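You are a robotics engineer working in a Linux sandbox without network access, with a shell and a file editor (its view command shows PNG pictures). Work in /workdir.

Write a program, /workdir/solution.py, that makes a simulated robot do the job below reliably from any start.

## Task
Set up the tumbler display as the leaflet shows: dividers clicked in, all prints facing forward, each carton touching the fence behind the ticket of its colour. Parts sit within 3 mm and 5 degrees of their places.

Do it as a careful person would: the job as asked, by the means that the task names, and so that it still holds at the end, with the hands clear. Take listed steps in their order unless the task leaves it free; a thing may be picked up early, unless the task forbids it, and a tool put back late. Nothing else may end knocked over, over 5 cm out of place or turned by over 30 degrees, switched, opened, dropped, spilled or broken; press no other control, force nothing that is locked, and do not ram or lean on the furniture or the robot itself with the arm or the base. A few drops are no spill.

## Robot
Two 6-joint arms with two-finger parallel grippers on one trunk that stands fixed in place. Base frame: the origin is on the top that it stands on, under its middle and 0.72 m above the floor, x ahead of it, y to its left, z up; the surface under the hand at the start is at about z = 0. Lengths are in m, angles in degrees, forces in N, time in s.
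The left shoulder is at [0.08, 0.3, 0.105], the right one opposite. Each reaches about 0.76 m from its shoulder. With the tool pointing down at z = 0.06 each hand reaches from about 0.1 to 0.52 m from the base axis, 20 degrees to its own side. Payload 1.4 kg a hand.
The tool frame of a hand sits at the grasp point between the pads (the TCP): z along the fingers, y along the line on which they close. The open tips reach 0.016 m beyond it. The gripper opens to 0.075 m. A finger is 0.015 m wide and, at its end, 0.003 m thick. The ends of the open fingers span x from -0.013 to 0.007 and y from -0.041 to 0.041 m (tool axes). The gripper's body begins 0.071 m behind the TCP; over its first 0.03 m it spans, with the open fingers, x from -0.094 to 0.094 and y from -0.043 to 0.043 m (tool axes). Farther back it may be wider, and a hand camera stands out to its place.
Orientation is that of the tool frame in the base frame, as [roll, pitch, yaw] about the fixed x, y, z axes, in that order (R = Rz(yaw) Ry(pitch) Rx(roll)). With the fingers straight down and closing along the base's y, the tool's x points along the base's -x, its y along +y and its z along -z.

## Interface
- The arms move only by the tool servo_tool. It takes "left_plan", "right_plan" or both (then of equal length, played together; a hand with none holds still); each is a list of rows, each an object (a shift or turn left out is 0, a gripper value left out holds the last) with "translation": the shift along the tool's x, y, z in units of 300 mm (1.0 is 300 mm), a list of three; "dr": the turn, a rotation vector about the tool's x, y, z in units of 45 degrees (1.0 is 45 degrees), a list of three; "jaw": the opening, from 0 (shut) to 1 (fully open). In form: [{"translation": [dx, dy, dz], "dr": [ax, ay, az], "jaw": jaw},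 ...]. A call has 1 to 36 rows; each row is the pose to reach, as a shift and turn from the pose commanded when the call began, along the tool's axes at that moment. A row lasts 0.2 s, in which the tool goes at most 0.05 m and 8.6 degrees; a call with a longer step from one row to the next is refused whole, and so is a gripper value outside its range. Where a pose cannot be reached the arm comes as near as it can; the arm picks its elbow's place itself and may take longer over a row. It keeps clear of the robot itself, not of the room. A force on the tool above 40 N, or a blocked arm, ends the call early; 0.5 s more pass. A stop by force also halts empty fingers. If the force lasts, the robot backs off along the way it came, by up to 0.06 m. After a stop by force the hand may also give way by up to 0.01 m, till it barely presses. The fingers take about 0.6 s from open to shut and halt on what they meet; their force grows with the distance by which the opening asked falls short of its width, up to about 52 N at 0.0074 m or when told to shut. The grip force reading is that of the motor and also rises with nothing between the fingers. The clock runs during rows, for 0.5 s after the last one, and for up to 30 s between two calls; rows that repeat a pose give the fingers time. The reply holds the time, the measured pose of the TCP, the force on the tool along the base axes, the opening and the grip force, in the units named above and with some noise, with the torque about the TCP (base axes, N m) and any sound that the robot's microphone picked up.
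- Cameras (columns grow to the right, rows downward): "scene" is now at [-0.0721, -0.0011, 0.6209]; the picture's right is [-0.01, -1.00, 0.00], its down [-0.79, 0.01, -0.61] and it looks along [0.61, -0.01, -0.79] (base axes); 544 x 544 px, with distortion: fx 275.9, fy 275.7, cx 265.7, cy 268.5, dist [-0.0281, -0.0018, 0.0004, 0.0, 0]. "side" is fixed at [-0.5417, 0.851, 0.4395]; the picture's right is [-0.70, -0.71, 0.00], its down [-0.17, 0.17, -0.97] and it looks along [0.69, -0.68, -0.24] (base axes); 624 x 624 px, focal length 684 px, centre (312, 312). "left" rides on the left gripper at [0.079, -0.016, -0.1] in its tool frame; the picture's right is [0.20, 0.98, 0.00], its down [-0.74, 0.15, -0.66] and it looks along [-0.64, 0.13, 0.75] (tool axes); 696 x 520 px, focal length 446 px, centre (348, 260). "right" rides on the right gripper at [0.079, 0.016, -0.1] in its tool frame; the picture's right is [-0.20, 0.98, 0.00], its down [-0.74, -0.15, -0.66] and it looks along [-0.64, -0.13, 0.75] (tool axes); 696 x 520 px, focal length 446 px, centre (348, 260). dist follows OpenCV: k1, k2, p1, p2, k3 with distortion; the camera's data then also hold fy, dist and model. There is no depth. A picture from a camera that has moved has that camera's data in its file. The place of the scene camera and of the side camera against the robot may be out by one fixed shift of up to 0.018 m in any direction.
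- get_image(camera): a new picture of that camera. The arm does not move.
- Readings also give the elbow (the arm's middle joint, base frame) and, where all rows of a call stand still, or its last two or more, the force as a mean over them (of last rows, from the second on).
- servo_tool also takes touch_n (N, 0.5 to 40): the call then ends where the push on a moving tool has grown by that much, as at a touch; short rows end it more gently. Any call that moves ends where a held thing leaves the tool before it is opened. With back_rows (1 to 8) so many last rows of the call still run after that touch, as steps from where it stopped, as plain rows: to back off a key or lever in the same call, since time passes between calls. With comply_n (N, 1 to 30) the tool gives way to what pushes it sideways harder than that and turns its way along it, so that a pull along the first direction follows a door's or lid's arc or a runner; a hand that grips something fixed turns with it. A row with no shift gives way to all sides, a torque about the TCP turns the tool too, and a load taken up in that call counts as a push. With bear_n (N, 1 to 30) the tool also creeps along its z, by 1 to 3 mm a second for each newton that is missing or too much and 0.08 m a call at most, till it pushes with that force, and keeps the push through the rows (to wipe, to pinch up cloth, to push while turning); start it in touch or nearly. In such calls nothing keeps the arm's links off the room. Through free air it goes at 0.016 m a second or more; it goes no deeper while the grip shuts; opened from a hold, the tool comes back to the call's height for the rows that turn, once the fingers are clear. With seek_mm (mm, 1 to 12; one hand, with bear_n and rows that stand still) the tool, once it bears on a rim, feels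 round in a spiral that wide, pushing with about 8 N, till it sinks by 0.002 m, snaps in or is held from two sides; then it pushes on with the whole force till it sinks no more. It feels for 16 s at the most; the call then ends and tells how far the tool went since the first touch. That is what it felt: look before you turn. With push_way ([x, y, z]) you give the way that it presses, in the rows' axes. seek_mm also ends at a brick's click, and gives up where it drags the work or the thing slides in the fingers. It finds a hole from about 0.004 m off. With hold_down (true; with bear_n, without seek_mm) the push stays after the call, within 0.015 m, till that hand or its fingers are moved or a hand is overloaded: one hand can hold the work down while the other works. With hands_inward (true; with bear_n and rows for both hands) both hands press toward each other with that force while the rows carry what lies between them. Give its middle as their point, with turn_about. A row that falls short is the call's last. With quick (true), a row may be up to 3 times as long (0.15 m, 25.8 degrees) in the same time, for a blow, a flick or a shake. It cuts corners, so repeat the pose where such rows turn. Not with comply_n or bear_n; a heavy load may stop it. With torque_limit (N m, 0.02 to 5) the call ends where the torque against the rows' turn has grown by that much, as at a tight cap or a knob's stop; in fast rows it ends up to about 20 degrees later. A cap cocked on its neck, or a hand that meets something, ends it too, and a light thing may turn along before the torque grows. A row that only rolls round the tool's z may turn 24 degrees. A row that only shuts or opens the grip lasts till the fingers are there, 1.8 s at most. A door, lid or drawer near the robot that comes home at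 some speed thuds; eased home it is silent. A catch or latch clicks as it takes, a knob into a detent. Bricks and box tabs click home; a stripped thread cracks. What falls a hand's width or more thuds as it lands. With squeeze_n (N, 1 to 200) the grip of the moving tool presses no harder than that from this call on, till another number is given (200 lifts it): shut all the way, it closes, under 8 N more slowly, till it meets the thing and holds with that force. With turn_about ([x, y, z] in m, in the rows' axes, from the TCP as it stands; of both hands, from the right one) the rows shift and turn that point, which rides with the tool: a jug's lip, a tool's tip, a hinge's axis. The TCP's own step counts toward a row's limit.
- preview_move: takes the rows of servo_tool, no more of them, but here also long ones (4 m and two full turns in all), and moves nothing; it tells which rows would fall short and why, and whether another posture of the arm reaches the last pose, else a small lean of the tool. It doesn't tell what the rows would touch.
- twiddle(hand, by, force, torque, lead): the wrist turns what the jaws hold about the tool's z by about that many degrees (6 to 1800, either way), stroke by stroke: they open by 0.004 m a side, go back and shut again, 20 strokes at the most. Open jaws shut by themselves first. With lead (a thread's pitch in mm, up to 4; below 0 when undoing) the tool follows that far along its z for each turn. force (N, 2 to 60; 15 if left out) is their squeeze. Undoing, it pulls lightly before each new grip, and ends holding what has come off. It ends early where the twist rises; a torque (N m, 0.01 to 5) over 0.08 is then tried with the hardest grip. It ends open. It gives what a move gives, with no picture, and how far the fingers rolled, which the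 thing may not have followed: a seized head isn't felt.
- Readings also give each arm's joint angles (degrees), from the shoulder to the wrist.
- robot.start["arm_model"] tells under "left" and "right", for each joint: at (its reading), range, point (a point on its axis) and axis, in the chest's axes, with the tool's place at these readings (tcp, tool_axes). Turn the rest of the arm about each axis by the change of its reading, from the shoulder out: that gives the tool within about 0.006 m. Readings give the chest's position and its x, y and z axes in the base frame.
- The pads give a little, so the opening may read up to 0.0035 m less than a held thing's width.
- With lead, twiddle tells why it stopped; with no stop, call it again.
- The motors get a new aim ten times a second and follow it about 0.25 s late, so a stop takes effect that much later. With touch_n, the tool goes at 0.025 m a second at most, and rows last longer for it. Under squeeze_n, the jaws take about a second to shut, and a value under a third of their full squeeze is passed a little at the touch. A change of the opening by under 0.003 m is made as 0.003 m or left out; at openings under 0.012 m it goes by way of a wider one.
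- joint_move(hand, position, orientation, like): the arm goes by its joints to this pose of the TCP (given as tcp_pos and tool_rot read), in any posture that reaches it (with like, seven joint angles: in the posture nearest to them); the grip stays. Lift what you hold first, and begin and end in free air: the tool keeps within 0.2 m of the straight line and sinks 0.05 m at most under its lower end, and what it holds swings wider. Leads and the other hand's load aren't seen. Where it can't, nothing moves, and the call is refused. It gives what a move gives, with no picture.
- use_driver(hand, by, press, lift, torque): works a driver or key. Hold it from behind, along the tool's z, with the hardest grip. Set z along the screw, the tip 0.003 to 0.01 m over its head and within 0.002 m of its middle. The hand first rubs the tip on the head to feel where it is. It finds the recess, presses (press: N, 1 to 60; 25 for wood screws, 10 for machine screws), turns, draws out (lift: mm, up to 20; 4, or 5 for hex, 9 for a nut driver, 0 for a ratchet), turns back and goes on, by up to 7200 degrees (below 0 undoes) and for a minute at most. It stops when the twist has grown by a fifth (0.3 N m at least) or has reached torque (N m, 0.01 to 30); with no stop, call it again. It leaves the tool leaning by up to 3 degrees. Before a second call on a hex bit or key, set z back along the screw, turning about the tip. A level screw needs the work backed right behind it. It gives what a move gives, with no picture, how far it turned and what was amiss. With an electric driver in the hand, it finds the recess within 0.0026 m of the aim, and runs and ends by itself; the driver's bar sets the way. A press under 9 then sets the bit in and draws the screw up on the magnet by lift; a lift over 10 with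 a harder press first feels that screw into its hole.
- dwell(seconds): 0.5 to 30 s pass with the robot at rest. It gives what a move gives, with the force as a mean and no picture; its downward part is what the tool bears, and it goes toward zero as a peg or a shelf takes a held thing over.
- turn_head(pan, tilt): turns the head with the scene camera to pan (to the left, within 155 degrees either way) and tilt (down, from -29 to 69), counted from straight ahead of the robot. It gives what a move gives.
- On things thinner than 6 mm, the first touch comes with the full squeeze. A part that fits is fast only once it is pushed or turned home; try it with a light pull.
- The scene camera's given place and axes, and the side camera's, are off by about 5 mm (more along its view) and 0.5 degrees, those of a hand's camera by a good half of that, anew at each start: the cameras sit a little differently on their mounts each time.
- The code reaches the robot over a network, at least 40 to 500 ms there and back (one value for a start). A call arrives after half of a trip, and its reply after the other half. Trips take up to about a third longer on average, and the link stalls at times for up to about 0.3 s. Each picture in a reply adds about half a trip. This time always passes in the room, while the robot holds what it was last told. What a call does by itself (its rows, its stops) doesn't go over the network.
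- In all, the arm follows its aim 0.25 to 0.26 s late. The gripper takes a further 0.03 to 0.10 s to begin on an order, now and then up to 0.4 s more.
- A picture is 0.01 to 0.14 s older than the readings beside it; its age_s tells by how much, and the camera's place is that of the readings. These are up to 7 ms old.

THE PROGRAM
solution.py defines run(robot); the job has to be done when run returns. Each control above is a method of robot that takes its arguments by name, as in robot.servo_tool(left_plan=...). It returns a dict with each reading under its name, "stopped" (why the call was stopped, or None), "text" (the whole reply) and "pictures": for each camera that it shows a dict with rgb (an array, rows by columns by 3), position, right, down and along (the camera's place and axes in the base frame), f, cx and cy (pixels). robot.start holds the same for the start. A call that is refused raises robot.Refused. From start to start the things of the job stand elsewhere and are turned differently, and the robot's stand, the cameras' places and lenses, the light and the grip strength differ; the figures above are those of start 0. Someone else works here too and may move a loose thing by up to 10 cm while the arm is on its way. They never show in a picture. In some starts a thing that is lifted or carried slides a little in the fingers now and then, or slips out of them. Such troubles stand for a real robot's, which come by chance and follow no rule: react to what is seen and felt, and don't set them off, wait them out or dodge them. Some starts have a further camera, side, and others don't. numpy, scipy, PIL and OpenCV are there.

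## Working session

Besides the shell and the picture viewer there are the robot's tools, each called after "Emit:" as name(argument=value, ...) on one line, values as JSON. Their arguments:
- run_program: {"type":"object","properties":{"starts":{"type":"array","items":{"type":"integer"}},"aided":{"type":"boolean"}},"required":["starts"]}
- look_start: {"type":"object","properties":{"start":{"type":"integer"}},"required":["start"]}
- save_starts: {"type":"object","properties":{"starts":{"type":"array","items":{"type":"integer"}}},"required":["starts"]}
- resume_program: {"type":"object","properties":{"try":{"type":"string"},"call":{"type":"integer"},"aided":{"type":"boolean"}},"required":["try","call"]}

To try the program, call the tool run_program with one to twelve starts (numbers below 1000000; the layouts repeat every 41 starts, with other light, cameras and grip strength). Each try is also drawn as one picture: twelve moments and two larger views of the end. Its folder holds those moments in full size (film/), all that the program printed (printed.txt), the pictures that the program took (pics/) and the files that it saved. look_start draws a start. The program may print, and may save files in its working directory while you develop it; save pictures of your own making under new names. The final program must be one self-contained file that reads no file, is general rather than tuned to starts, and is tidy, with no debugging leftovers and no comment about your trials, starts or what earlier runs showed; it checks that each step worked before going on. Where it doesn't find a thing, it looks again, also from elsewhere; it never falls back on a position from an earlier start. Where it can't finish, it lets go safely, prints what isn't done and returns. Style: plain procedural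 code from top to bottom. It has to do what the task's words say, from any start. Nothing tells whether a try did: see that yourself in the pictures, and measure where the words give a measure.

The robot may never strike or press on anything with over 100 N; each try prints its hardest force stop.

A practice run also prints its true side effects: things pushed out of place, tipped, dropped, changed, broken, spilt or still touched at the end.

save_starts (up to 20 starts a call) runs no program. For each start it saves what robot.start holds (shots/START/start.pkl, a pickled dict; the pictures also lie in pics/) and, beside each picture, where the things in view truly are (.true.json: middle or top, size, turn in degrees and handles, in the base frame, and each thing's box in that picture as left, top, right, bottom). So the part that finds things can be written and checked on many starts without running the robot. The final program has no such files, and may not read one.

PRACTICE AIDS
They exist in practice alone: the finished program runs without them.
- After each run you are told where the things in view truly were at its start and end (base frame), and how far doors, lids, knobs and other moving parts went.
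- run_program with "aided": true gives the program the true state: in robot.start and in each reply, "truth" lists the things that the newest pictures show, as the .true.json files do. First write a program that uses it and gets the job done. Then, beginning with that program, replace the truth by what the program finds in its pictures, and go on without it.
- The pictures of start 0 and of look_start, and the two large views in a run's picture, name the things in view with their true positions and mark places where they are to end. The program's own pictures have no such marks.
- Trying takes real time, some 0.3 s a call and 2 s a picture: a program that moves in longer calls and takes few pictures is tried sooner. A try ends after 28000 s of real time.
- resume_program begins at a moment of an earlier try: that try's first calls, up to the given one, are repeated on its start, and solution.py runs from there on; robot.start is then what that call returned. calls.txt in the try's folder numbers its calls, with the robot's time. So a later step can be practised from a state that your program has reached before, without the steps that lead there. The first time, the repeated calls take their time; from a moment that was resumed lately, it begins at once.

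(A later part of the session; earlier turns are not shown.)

View /workdir/pics/a.png

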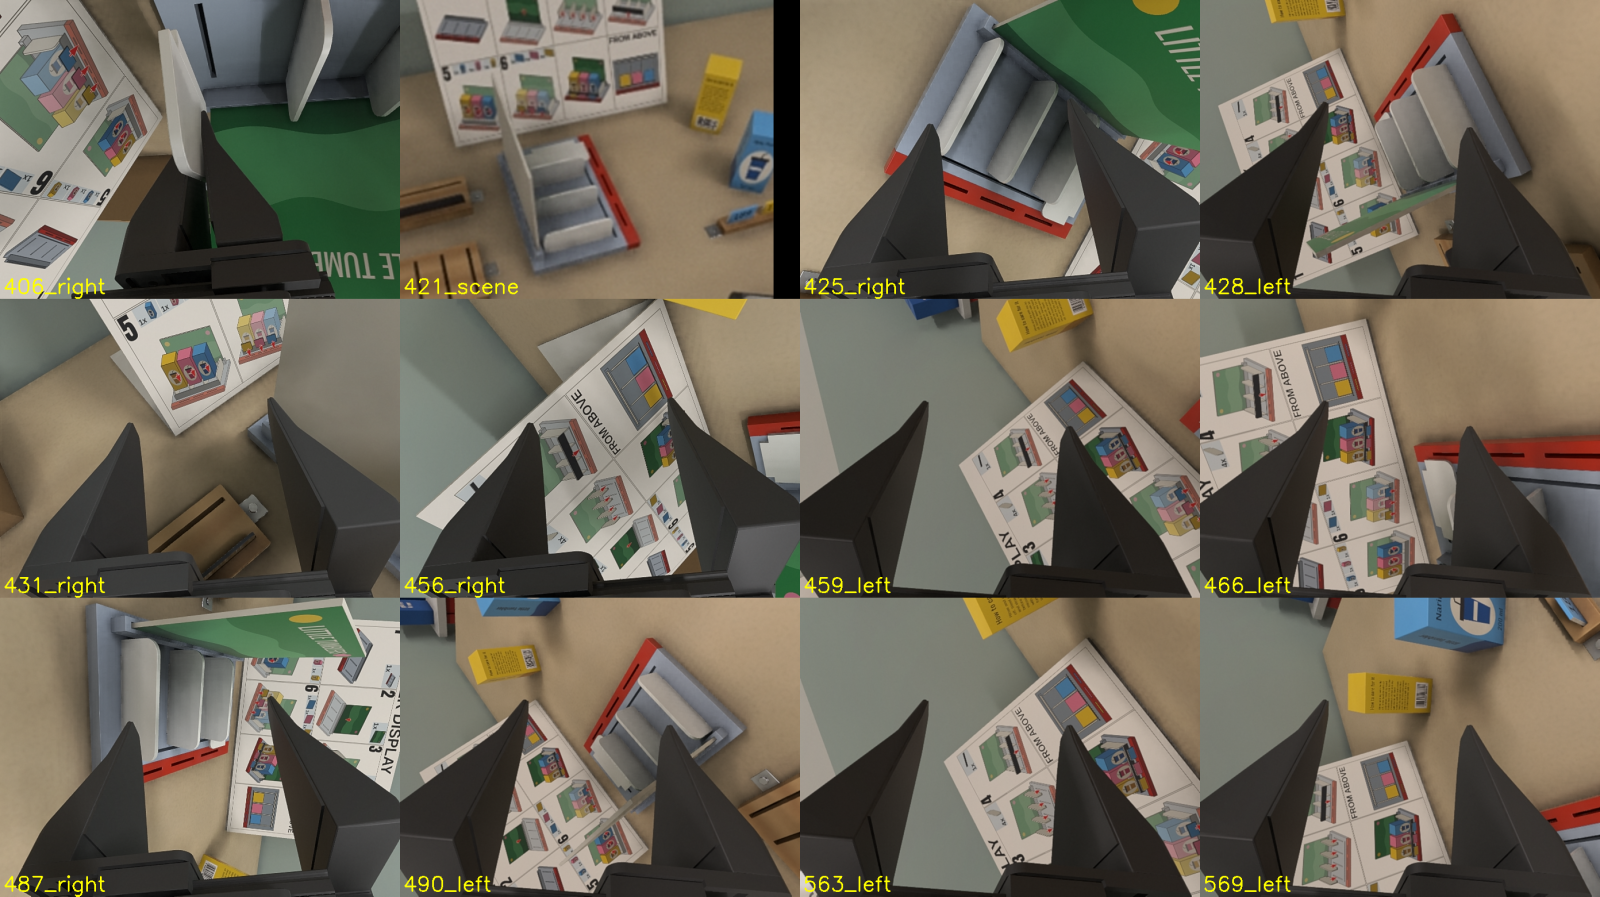

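```bash
cd /workdir/dev; cat build.py; echo -----; cat exp11.py; echo -----; cat exp9.py; echo ----; grep -n "def obstacles" -A16 ../src/e_motion.py; cat dbg.py | head -70
```

```text
import glob,sys,re
src=''.join(open(n).read()+'\n' for n in sorted(glob.glob('/workdir/src/[a-z]_*.py')))
args=sys.argv[1:]
if args==['final']:
    src=''.join(l for l in src.splitlines(True) if not l.rstrip().endswith('#D'))
    src=re.sub(r'\n+(# -----)',r'\n\n\n\1',src); src=re.sub(r'\n{2,}(def |class )',r'\n\n\n\1',src).rstrip()+'\n'
else:
    src+='\nrun2=run\n'+open('/workdir/dev/dbg.py').read()+''.join(open(a).read() for a in args)
open('/workdir/solution.py','w').write(src)
compile(src,'solution.py','exec')
-----
def run2(robot):
    steps=resumed(robot,RUN,K)
    recover()
    here=pose_of('deck')
    out=[shift(0.004*k,-0.02*k)@here for k in range(1,8)]
    back=out[-2::-1]+[here]
    back2=[shift(0,0.02*k)@here@turn(2,k*3*DEG) for k in range(1,8)]
    for way in (out,back,back2,back2[-2::-1]+[here]):
        print('WAY')
        for _ in range(4):
            way=drag_deck(way)
            if len(way)<2: break
        for hand in HANDS: park(hand)
        DEV.end()
-----

def run2(robot):
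    begin(robot)
    hand='right'
    def P(x,y,z,lean,roll=0,yaw=0): return shift(0.06+x*MM,-0.3+y*MM,z*MM)@turn(2,yaw*DEG)@turn(1,roll*DEG)@turn(0,lean*DEG)@turn(2,-np.pi/2)@turn(1,np.pi)
    drive(hand, way_up(hand), 0.025, 7)
    q0=true_angles(hand); q1=PARKED[hand].copy(); q1[0]=-60*DEG
    q2=ik(hand,P(75,-140,110,15)); q3=ik(hand,P(72,-90,60,32)); print(g(q3/DEG))
    drive(hand,np.vstack([np.linspace(q0,PARKED[hand],30),np.linspace(PARKED[hand],q1,30),np.linspace(q1,q2,30),np.linspace(q2,q3,30)]),0.025,7)
    out=[]
    grip(hand,0.009)
    A=fk(hand,ARMS[hand]['aim']); print(f(A),f(fk(hand,ARMS[hand]['q'])))
    while len(out)<900:
        p=RANDOM.uniform((54,-85,36,15,-10,-12),(68,-36,56,52,10,12)); G=P(*p); q=ik(hand,G)
        if off_base(hand,fk(hand,q+sag(hand,q)),0.009)<-0.003 or slack(q)<0.5: continue
        v=twist(inv(A)@G)
        r=robot.preview_move(right_plan=[{'translation':list(v[:3]/0.3),'dr':list(v[3:]/(45*DEG))}])
        out.append((p,G,r['text']))
    pickle.dump((A,out),open('prev.pkl','wb'))
----
163:def obstacles(*left_out):
164-    """Boxes for all that stands in the room, but for these things."""
165-    standing = [name for name, thing in THINGS.items() if thing['on'] not in HANDS and name not in left_out]
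166-    zones = [box(pose_of(name), *zone) for name in standing for zone in KEEP_OUT.get(THINGS[name]['kind'], [])]
167-    return ROOM + boxes_of(standing) + zones + WORLD['unknown']
168-
169-
170-def load_balls(name):
171-    """Balls along the edges of a held thing, in the tool's frame."""
172-    points = THINGS[name]['shape']['points']
173-    points = points[np.unique(np.round(points / 0.025), axis=0, return_index=True)[1]]
174-    return np.c_[carry(THINGS[name]['at'], points), np.full(len(points), 0.003)]
175-
176-
177-def arm_boxes(hand, q):
178-    """The room that the other arm must leave to this one."""
179-    frames = joint_frames(hand, q)
import os,pickle,time
class DEV:
    n=0; last=None; im=None; log=[]; out='.'; quiet=False; truth=None
    def draw(im,view,model,T,boxes,col,scale=1):
        k,uv,n=in_sight(view,model,T,boxes)
        for u in uv: cv2.circle(im,tuple((((u+.5)*scale-.5)*16).astype(int)),12,col,-1,cv2.LINE_AA,4)
    def image(view,scale=1):
        im=np.clip(view['rgb'][...,::-1],0,255).astype('u1').copy()
        return cv2.resize(im,None,fx=scale,fy=scale,interpolation=cv2.INTER_CUBIC)
    def located(view,name,m,T0,T1,boxes,share,seen,z,found):
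        if view['rgb'] is not DEV.last: DEV.last=view['rgb']; DEV.n+=1; DEV.im=DEV.image(view); DEV.row=0
        if not found: DEV.draw(DEV.im,view,m,T0,boxes,(255,0,255))
        DEV.draw(DEV.im,view,m,T1,boxes,(0,255,0) if found else (0,0,255)); DEV.row+=1
        cv2.putText(DEV.im,f'{DEV.n} {name} {share:.2f} {seen} z{norm(z):.1f}',(4,len(DEV.im)-16*DEV.row+10),0,.5,(0,255,255),1,cv2.LINE_AA)
        cv2.imwrite(f'{DEV.out}/v{DEV.n:03d}.jpg',DEV.im)
        v=twist(inv(T0)@T1)
        if not DEV.quiet: print(f'    v{DEV.n} {view["camera"][:5]} {name} {"ok" if found else "MISS"} {share:.2f}/{seen} z={norm(z):.1f}',f(v))
def f(v):
    v=np.asarray(v)
    if v.shape==(4,4): v=twist(v)
    return '['+' '.join('%.1f'%x for x in v[:3]/MM)+(' | '+' '.join('%.1f'%x for x in v[3:]/DEG) if len(v)>3 else '')+']'
def g(v,k=1): return '['+' '.join('%.*f'%(k,x) for x in np.ravel(v))+']'
def _sent(hand,part,opening,options,reply):
    DEV.log.append(('move',hand,np.vstack([ARMS[hand]['aim'],part]),ARMS[hand]['q'],opening,options,{k:v for k,v in reply.items() if k!='truth'}))
    if reply.get('truth'): DEV.truth=reply['truth']
DEV.sent=_sent
DEV.say=lambda *a:print(*a,flush=True)
def _true(x):
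    return place(*x['centre'][:2],x['yaw']*DEG+(np.pi/2 if 'divider' in x['name'] else 0),x['centre'][2])
def _check(name):
    tr=WORLD['robot'].truth if hasattr(WORLD['robot'],'truth') else None
    if not tr: return
    D=[x for x in tr if 'deck' in x['name']]; k=THINGS[name]['kind']; c=pose_of(name)@shift(z=SIZE[k][2]/2e3)
    X=[x for x in tr if k in x['name']]
    if not D or not X: return
    x=min(X,key=lambda x:norm(x['centre']-c[:3,3])); D=place(*D[0]['centre'][:2],D[0]['yaw']*DEG)
    print('  TRUE',name,'in deck',f((inv(D)@_true(x))[:3,3]),'believed',f((inv(pose_of('deck'))@c)[:3,3]),'tilt',x['tilt'],'yaw',round(np.degrees(yaw_of(inv(D)@_true(x)))),x['foot_top_z'])
DEV.check=_check
def _end():
    tr=WORLD['robot'].get_image(camera='scene').get('truth') or []
    D=[place(*x['centre'][:2],x['yaw']*DEG) for x in tr if 'deck' in x['name']]
    for x in tr if D else []: print('END',x['name'],f((inv(D[0])@_true(x))[:3,3]),'tilt',x['tilt'],'yaw',round(np.degrees(yaw_of(inv(D[0])@_true(x)))))
DEV.end=_end
DEV.trail=[]; DEV.placed={}
def _felt(way,start,held):
    k=int(np.abs(way).argmax()); t=np.array(DEV.trail); DEV.trail=[]
    print('  feel',g(way,0),'from',f(start),'to',f(t[-1,:3]*MM),'held' if held else 'free',len(t))
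    print('    trail',' '.join('%.1f%s/%.1f'%(r[k],'' if k==2 else ',%.1f'%r[2],r[3]) for r in t))
DEV.felt=_felt
def _moved(tr):
    D=[place(*x['centre'][:2],x['yaw']*DEG) for x in tr if 'deck' in x['name']]
    for x in tr if D else []:
        p=(inv(D[0])@_true(x))[:3,3]/MM; z=[v for k,v in (('carton',81),('ticket',26),('fence',25),('divider',36)) if k in x['name']]
        if z and abs(p[0])<110 and abs(p[1])<86 and abs(p[2]-z[0])<2:
            key=(x['name'],round(p[0]/33)); v=np.r_[p[:2],x['tilt']]; old=DEV.placed.get(key)
            if old is None or (np.abs(v-old)>(2.4,2.2,2.5)).any():
                if old is not None: print('  MOVED',key,g(old),'->',g(v),'v',DEV.n)
                DEV.placed[key]=v
class Spy:
    def __init__(s,r): s.r=r; s.truth=r.start.get('truth'); s.start=r.start; s.Refused=r.Refused
    def __getattr__(s,k):
        def call(**kw):
            r=getattr(s.r,k)(**kw)
            DEV.pics+=k=='get_image'
            if k=='get_image' and r.get('truth'): s.truth=r['truth']; _moved(s.truth)
            return r
        return call
def setup_truth(robot):
    begin(robot if isinstance(robot,Spy) else Spy(robot))
    add_truth(robot.start['truth'])
```

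```bash
cd /workdir; ls; ls src; wc -l src/* solution.py; cmp solution.py solution_run070.py; ls runs | tail -8
```

```text
dev
pics
runs
shots
solution.py
solution_run053.py
solution_run058.py
solution_run064.py
solution_run065.py
solution_run066.py
solution_run069.py
solution_run070.py
src
src_bak11
src_bak12
src_bak13
src_bak14
src_bak15
src_bak16
src_bak17
src_bak18
src_bak19
src_bak20
src_bak21
src_bak22
start0
tab.py
a_geometry.py
b_shapes.py
c_vision.py
d_belief.py
e_motion.py
f_looking.py
f_search.py
g_grasps.py
h_parts.py
i_cartons.py
j_deck.py
k_fallen.py
l_survey.py
m_steps.py
z_run.py
   199 src/a_geometry.py
    93 src/b_shapes.py
   183 src/c_vision.py
   167 src/d_belief.py
   303 src/e_motion.py
    92 src/f_looking.py
   247 src/f_search.py
   157 src/g_grasps.py
   360 src/h_parts.py
   164 src/i_cartons.py
   194 src/j_deck.py
   256 src/k_fallen.py
   195 src/l_survey.py
   209 src/m_steps.py
    34 src/z_run.py
  2811 solution.py
  5664 total
069_start3029
069_start3030
069_start3031
072_start3032
072_start3033
072_start3034
072_start3035
072_start5005
```

```bash
cd /workdir; cat src/f_search.py
```

```text
# ---------------------------------------------------------------- finding things anywhere on the table

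# Ranges of hue (degrees) and of saturation, in a light that gives the table these shares of red, green and blue.
TABLE_TINT = (0.383, 0.338, 0.279)
PAINTS = {'green': (100, 165, 0.3, 1), 'red': (345, 16, 0.45, 1), 'slate': (185, 275, 0.03, 0.33),
          'yellow': (39, 64, 0.48, 1), 'pink': (310, 358, 0.2, 0.7), 'blue': (192, 225, 0.33, 1),
          'wood': (18, 38, 0.34, 0.85), 'table': (15, 55, 0.17, 0.5), 'bare': (15, 55, 0.17, 0.85),
          'white': (0, 359.9, 0, 0.2)}
# The likely errors of a pose on the table that is only roughly known.
ROUGHLY = np.diag([8 * MM, 8 * MM, 3 * MM, 1 * DEG, 1 * DEG, 7 * DEG])


def spots(xs, ys, zs):
    return np.array(np.meshgrid(xs, ys, zs)).reshape(3, -1).T * MM


# Points that tell a plate's top from its foot, for they don't show its paint: the notches beside a divider's tab,
# the fence's round corners, a ticket's price.
TELLING = {'divider': spots((-49, -45, 45, 49), (-2, 2), (3, 6)), 'fence': spots((-104.3, 104.3), (-1.5, 1.5), [35.3]),
           'ticket': spots(range(-16, 17, 2), [0], range(22, 32, 2))}


def kind_of(name):
    return 'carton' if 'carton' in name else THINGS[name]['kind'] if name in THINGS else name


def paints_of(plate):
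    """The paints of a plate's front and of its back."""
    usual = [THINGS[plate].get('colour', 'white'), 'white']
    return {'fence': ['slate', 'slate'], 'header': ['green', 'white']}.get(plate, usual)


def marks_of(name, rest):
    """Points on a thing with the paints that they show, in equal shares. The first set is the most telling.
    A carton may rest on any of its faces."""
    if 'carton' in name:
        heights = (30, 60, 90, 118)
        points = carry(rest, np.vstack([spots((-22, 0, 22), (-22, 0, 22), [125.2]),
                                        spots((-28.2, 28.2), (-23, 23), heights),
                                        spots((-23, 23), (-28.2, 28.2), heights)]))
        top = points[:, 2] > points[:, 2].max() - 0.003
        return [([name.split()[0]], points[top]), ([name.split()[0]], points[~top])]
    if kind_of(name) in TELLING:
        length, thick, height = SIZE[kind_of(name)]
        xs, zs = np.linspace(-0.4, 0.4, 5) * length, np.array([0.2, 0.5, 0.8]) * height
        around = np.vstack([spots(xs, [0], (-8, height + 8)), spots((-length / 2 - 8, length / 2 + 8), [0], zs)])
        back = int(rest[2, 1] > 0.5)
        face = spots(xs, [(back - 0.5) * (thick + 0.4)], zs)
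        return [([paints_of(name)[back]], carry(rest, face)), (['bare'], carry(rest, around))]
    tickets = np.add.outer((-62, 0, 62), (-19, 0, 19)).ravel()
    return {'deck': [(['red'], spots(range(-115, 116, 23), (-82, -68), [18.2])),
                     (['slate'], spots((-115, -66, 0, 66, 115), (-40, -10, 20, 50), [18.2]))],
            'header rack': [(['green'], spots(range(-96, 97, 32), [-2.2], (50, 85, 120, 150, 188))),
                            (['wood'], spots(range(-105, 106, 35), (-58.2, -22), [21.2]))],
            'divider rack': [(['wood'], np.vstack([spots((-50.2, 50.2), range(-70, 71, 20), [10]),
                                                   spots((-30, 0, 30), (-70, -40, 0, 40, 70), [15.7])])),
                             (['white'], spots((-42, 0, 42), (-60, -20, 20, 60), [62.2])),
                             (['table'], np.vstack([spots((-75, 75), (-60, 0, 60), [1]),
                                                    spots((-30, 30), (-105, 105), [1])]))],
            'ticket rack': [(list(LANES), np.vstack([spots(tickets, (-1.7, 1.7), (20, 39)),
                                                     spots(tickets, [0], [43.2])])),
                            (['wood'], np.vstack([spots(range(-90, 91, 30), (-13.2, 13.2), [8]),
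                                                  spots(range(-90, 91, 30), (-8, 8), [15.2])]))],
            'leaflet stand': [(['white'], carry(LEAFLET_LEAN, spots(range(-200, 201, 50), [-2], range(15, 300, 46)))),
                              (['table'], np.vstack([spots(range(-200, 201, 40), [-20], [1]),
                                                     spots((-230, 230), (0, 20), [1])]))]}[name]


def painted(view, paints):
    """Where the picture shows one of these paints. Its colour cast is told from the bare table, and taken out."""
    table = pixel(view['rgb'], shown(view, spots(range(50, 551, 15), range(-650, 651, 15), [1]))) + 1
    casts = table / table.sum(1, keepdims=True) / TABLE_TINT
    cast = np.median(np.vstack([casts[np.abs(casts - 1).max(1) < 0.17], np.ones((9, 3))]), 0)
    hue, saturation, value = cv2.split(cv2.cvtColor(np.float32(view['rgb'] / cast / 255), cv2.COLOR_RGB2HSV))
    out = np.zeros(hue.shape, bool)
    for paint in paints:
        first, last, least, most = PAINTS[paint]
        out |= (((hue - first) % 360 <= (last - first) % 360) & (saturation >= least) & (saturation <= most)
                & (value > np.median(value) * (0.6 if paint == 'white' else 0.2)))
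    return out


def edge_match(view, uv, normals, reach):
    """From 1 for points on an edge of their direction in the picture to 0 for those a reach away."""
    ways = np.rint(np.arctan2(normals[..., 1], normals[..., 0]) * WAYS / np.pi).astype(int) % WAYS
    far = pixel(view['far'].transpose(1, 2, 0), uv)
    return np.maximum(0, 1 - np.take_along_axis(far, ways[..., None], -1)[..., 0] / reach)


def guesses(view, model, marks, near, within):
    """Poses on the table, not far from a point, at which the marks fall on their paints and the model on edges."""
    camera, masks = pose_of(view['camera']), [painted(view, paints) for paints, _ in marks]
    pixels = np.argwhere(masks[0] & (view['free'] > 1))[:, ::-1]
    pixels = pixels[RANDOM.integers(len(pixels), size=100000)] if len(pixels) else pixels
    rays = np.c_[pixels, np.ones(len(pixels))] @ inv(view['K']).T @ camera[:3, :3].T
    yaw = RANDOM.uniform(-np.pi, np.pi, len(rays))
    points = marks[0][1][RANDOM.integers(len(marks[0][1]), size=len(rays))]
    lengths = (points[:, 2] - camera[2, 3]) / np.minimum(rays[:, 2], -0.01)
    tries = np.c_[(camera[:3, 3] + rays * lengths[:, None] - carry(turn(2, yaw), points[:, None])[:, 0])[:, :2], yaw]
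    tries = tries[norm(tries[:, :2] - near, axis=1) < within][:20000]
    some = RANDOM.permutation(np.flatnonzero(model['points'][:, 2] > 0.002))[:60]
    ends = np.array([model['points'][some], model['points'][some] + model['ways'][some] * 2 * MM], np.float32)
    for reach in (12, 8, 5) if len(tries) else ():
        if reach < 12:
            noise = RANDOM.normal(size=(60 * len(tries), 3)) * reach * (MM, MM, DEG)
            tries = np.vstack([tries, np.repeat(tries, 60, 0) + noise])
        poses = (inv(camera) @ place(*tries.T)).astype(np.float32)
        uv, ahead = (project(view, carry(poses, points)) for points in ends)
        score = 0.1 + edge_match(view, uv, (ahead - uv)[..., ::-1] * (1, -1), reach).mean(1)
        for mask, (_, points) in zip(masks, marks):
            points = carry(poses, points.astype(np.float32))
            uv = project(view, points)
            score *= (0.05 + np.where(points[..., 2] < pixel(view['free'], uv), pixel(mask, uv), 0.3).mean(1)) ** 0.7
        rest, tries = tries[np.argsort(-score)[:3000]], []
        while len(rest) and len(tries) < 60:
            tries.append(rest[0])
            apart = rest - rest[0]
            rest = rest[np.hypot(norm(apart[:, :2], axis=1) / 0.015, wrap(apart[:, 2]) / 0.3) > 1]
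        tries = np.array(tries)
    return place(*tries.T)


def search(view, name, rest, near, within):
    """Looks for a thing that rests on the table in a certain way, within a distance of a point.
    Gives how well the best pose fits, from 0 to 1, and that pose."""
    camera, marks, kind = pose_of(view['camera']), marks_of(name, rest), kind_of(name)
    riders = riders_of(name)
    solids = [(SHAPES[kind], rest)] + [(THINGS[part]['shape'], THINGS[part]['at']) for part in riders]
    if name not in THINGS:
        solids += [(SHAPES[part.split()[0]], at) for part, at in RACKS.get(name, {}).items()]
    model, own = joined(solids), [box(at, *part) for solid, at in solids for part in solid['blocks']]
    others = boxes_of([thing for thing in THINGS if thing != name and thing not in riders])
    masks, found = [np.dstack([painted(view, [paint]) for paint in paints]) for paints, _ in marks], []

    def rating(T, share=None):
        boxes, seen_as = own + [(to_box @ T, half) for to_box, half in others], inv(camera) @ T
        if share is None:
            k, uv, normals = in_sight(view, model, seen_as, boxes)
            share = edge_match(view, uv, normals, 6).sum() / (len(k) + 10)
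        for mask, (_, points) in zip(masks, marks):
            at = carry(seen_as, points)
            uv = project(view, at)
            seen = (at[:, 2] < pixel(view['free'], uv)) & ~hidden(points, inv(seen_as)[:3, 3], boxes)
            hits = (pixel(mask, uv[seen]).sum(0) * mask.shape[2] + 0.3) / (seen.sum() + 1.5)
            share *= np.minimum(hits, 1).prod() ** (1 / len(marks) / len(hits))
        return share

    def fits_in(T):
        if kind not in TELLING:
            return gap(carry(T, model['points'][::9]), 0, others) > -0.015
        alike = THINGS[name].get('decoys', []) + [box(pose_of('deck'), (258, 180, 90), (0, 0, -20))] * (kind == 'fence')
        return gap(carry(T, model['points']), 0, others + alike) > -0.004

    for T in sorted(filter(fits_in, guesses(view, model, marks, near, within)), key=rating, reverse=True)[:6]:
        around = [(to_box @ T, half) for to_box, half in others]
        z, _, share, seen = fit(view, model, inv(camera) @ T, ROUGHLY, own + around)
        T = T @ nudge(ROUGHLY @ z)
        level = place(*T[:2, 3], yaw_of(T))
        if kind not in TELLING or fits_in(level):
            found.append((rating(T, share * seen / (seen + 10)), level @ rest))
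    DEV.say('  find', name, rest[2, 2] < 0.5, g(sorted([x[0] for x in found])[::-1][:3], 2), found and f(max(found, key=lambda pair: pair[0])[1]))  #D
    return max(found, key=lambda pair: pair[0], default=(0, None))


def visible(view, points):
    """Which of these points (base frame) the camera sees."""
    camera = pose_of(view['camera'])
    at = carry(inv(camera), points)
    in_view = (at[:, 2] > 0.02) & (at[:, 2] < pixel(view['free'], project(view, at)))
    return in_view & ~hidden(points, camera[:3, 3], boxes_of(THINGS))


def shown(view, points):
    """The pixels of those of these points that the camera sees."""
    return project(view, carry(inv(pose_of(view['camera'])), points[visible(view, points)]))


def shows_face(view, name):
    """Tells whether a view shows a standing plate's paint where its upper half should be."""
    length, thick, height = SIZE[kind_of(name)]
    points = spots(np.linspace(-0.42, 0.42, 8) * length, (-thick / 2 - 0.2, thick / 2 + 0.2),
                   (0.6 * height, 0.9 * height))
    return pixel(painted(view, paints_of(name)), shown(view, carry(pose_of(name), points))).sum() > 5


def read_print(view, name):
    """Adds what a view shows of a carton or a ticket to the votes for which of its four sides is the front.
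    A carton has a pale oval in front and a bar code at the back; a ticket has a dark price in front, and a colour."""
    thing = THINGS[name]
    for side in range(0, 4, 1 if thing['kind'] == 'carton' else 2):
        face = pose_of(name) @ turn(2, side * 90 * DEG) @ shift(y=-(SIZE[thing['kind']][1] / 2 + 0.2) * MM)
        eye = (inv(face) @ pose_of(view['camera']))[:3, 3]
        if -eye[1] < 0.25 * norm(eye):
            continue
        if thing['kind'] == 'ticket':
            uv = shown(view, carry(face, spots(range(-18, 19, 2), [0], range(17, 34, 2))))
            if len(uv) > 100 and thing['on'] == 'ticket rack':
                thing['paints'] += [pixel(painted(view, [paint]), uv).mean() for paint in LANES]
                dark, light = np.percentile(pixel(view['rgb'], uv).sum(1), (8, 75))
                if np.ptp(uv, axis=0).min() > 14:
                    thing['votes'][[side, 2 - side]] += np.array([2, -2]) * (0.6 - dark / light)
            continue
        tints = [np.log(pixel(view['rgb'], shown(view, carry(face, spots(xs, [0], zs)))) + 8) for xs, zs in
                 (((-20, -14, 14, 20), (96, 101, 118)), ((-18, 18), (45, 52, 59, 66)), ((-15, -5, 5, 15), (13, 17)))]
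        plain, oval, bars = (tint - tint.mean(1, keepdims=True) for tint in tints)
        for front, patch in ((side, oval), ((side + 2) % 4, bars)):
            if len(plain) > 2 and len(patch) > 2:
                paint = np.median(plain, 0)
                paleness = np.clip(1 - patch @ paint / (paint @ paint), 0, 0.8).mean()
                thing['votes'][front] += (paleness - 0.3) * len(patch) / 8


def read_ends(view, name):
    """How clearly a view shows that a carton's frame has its foot at the right end: there, the print isn't plain."""
    vote = 0
    for side in range(4):
        face = pose_of(name) @ turn(2, side * 90 * DEG) @ shift(y=-0.0282)
        eye = (inv(face) @ pose_of(view['camera']))[:3, 3]
        patches = [((-25, 25), (38, 40, 42, 83, 85, 87))] + [(range(-12, 13, 3), (z - 2, z, z + 2)) for z in (26, 99)]
        plain, *ends = [np.log(pixel(view['rgb'], shown(view, carry(face, spots(xs, [0], zs)))) + 8)
                        for xs, zs in patches]
        for sign, end in zip((1, -1), ends):
            if -eye[1] > 0.25 * norm(eye) and len(plain) > 3 and len(end) > 7:
                vote += sign * (np.percentile(norm(end - np.median(plain, 0), axis=1), 35) - 0.3)
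    return vote


def read_top(view, name):
    """How clearly a view shows that a plate's frame has its top at the right edge."""
    (length, _, height), telling = SIZE[kind_of(name)], TELLING[kind_of(name)]
    face = spots(np.linspace(-0.4, 0.4, 9) * length, [0], np.linspace(0.2, 0.8, 5) * height)
    uv = [project(view, carry(inv(pose_of(view['camera'])) @ pose_of(name), points))
          for points in (telling, telling * (1, 1, -1) + (0, 0, height * MM), face)]
    there, mirrored, plain = (np.log(pixel(view['rgb'], at) + 8) for at in uv)
    odd = norm(there - np.median(plain, 0), axis=1) - norm(mirrored - np.median(plain, 0), axis=1)
    return (odd * (pixel(view['free'], uv[0]) > 1) * (pixel(view['free'], uv[1]) > 1)).mean()


def face_front(name):
    """Turns a carton's or a ticket's frame to its front, as the votes stand. Tells whether they are clear."""
    thing = THINGS[name]
    front = thing['votes'].argmax()
    if front:
        displace(name, (0, 0, 0, 0, 0, front * 90 * DEG), ON_TABLE if thing['kind'] == 'carton' else IN_SLOT)
        thing['votes'] = np.roll(thing['votes'], -front)
    return thing['votes'][0] > thing['votes'][1:].max() + 0.3
```

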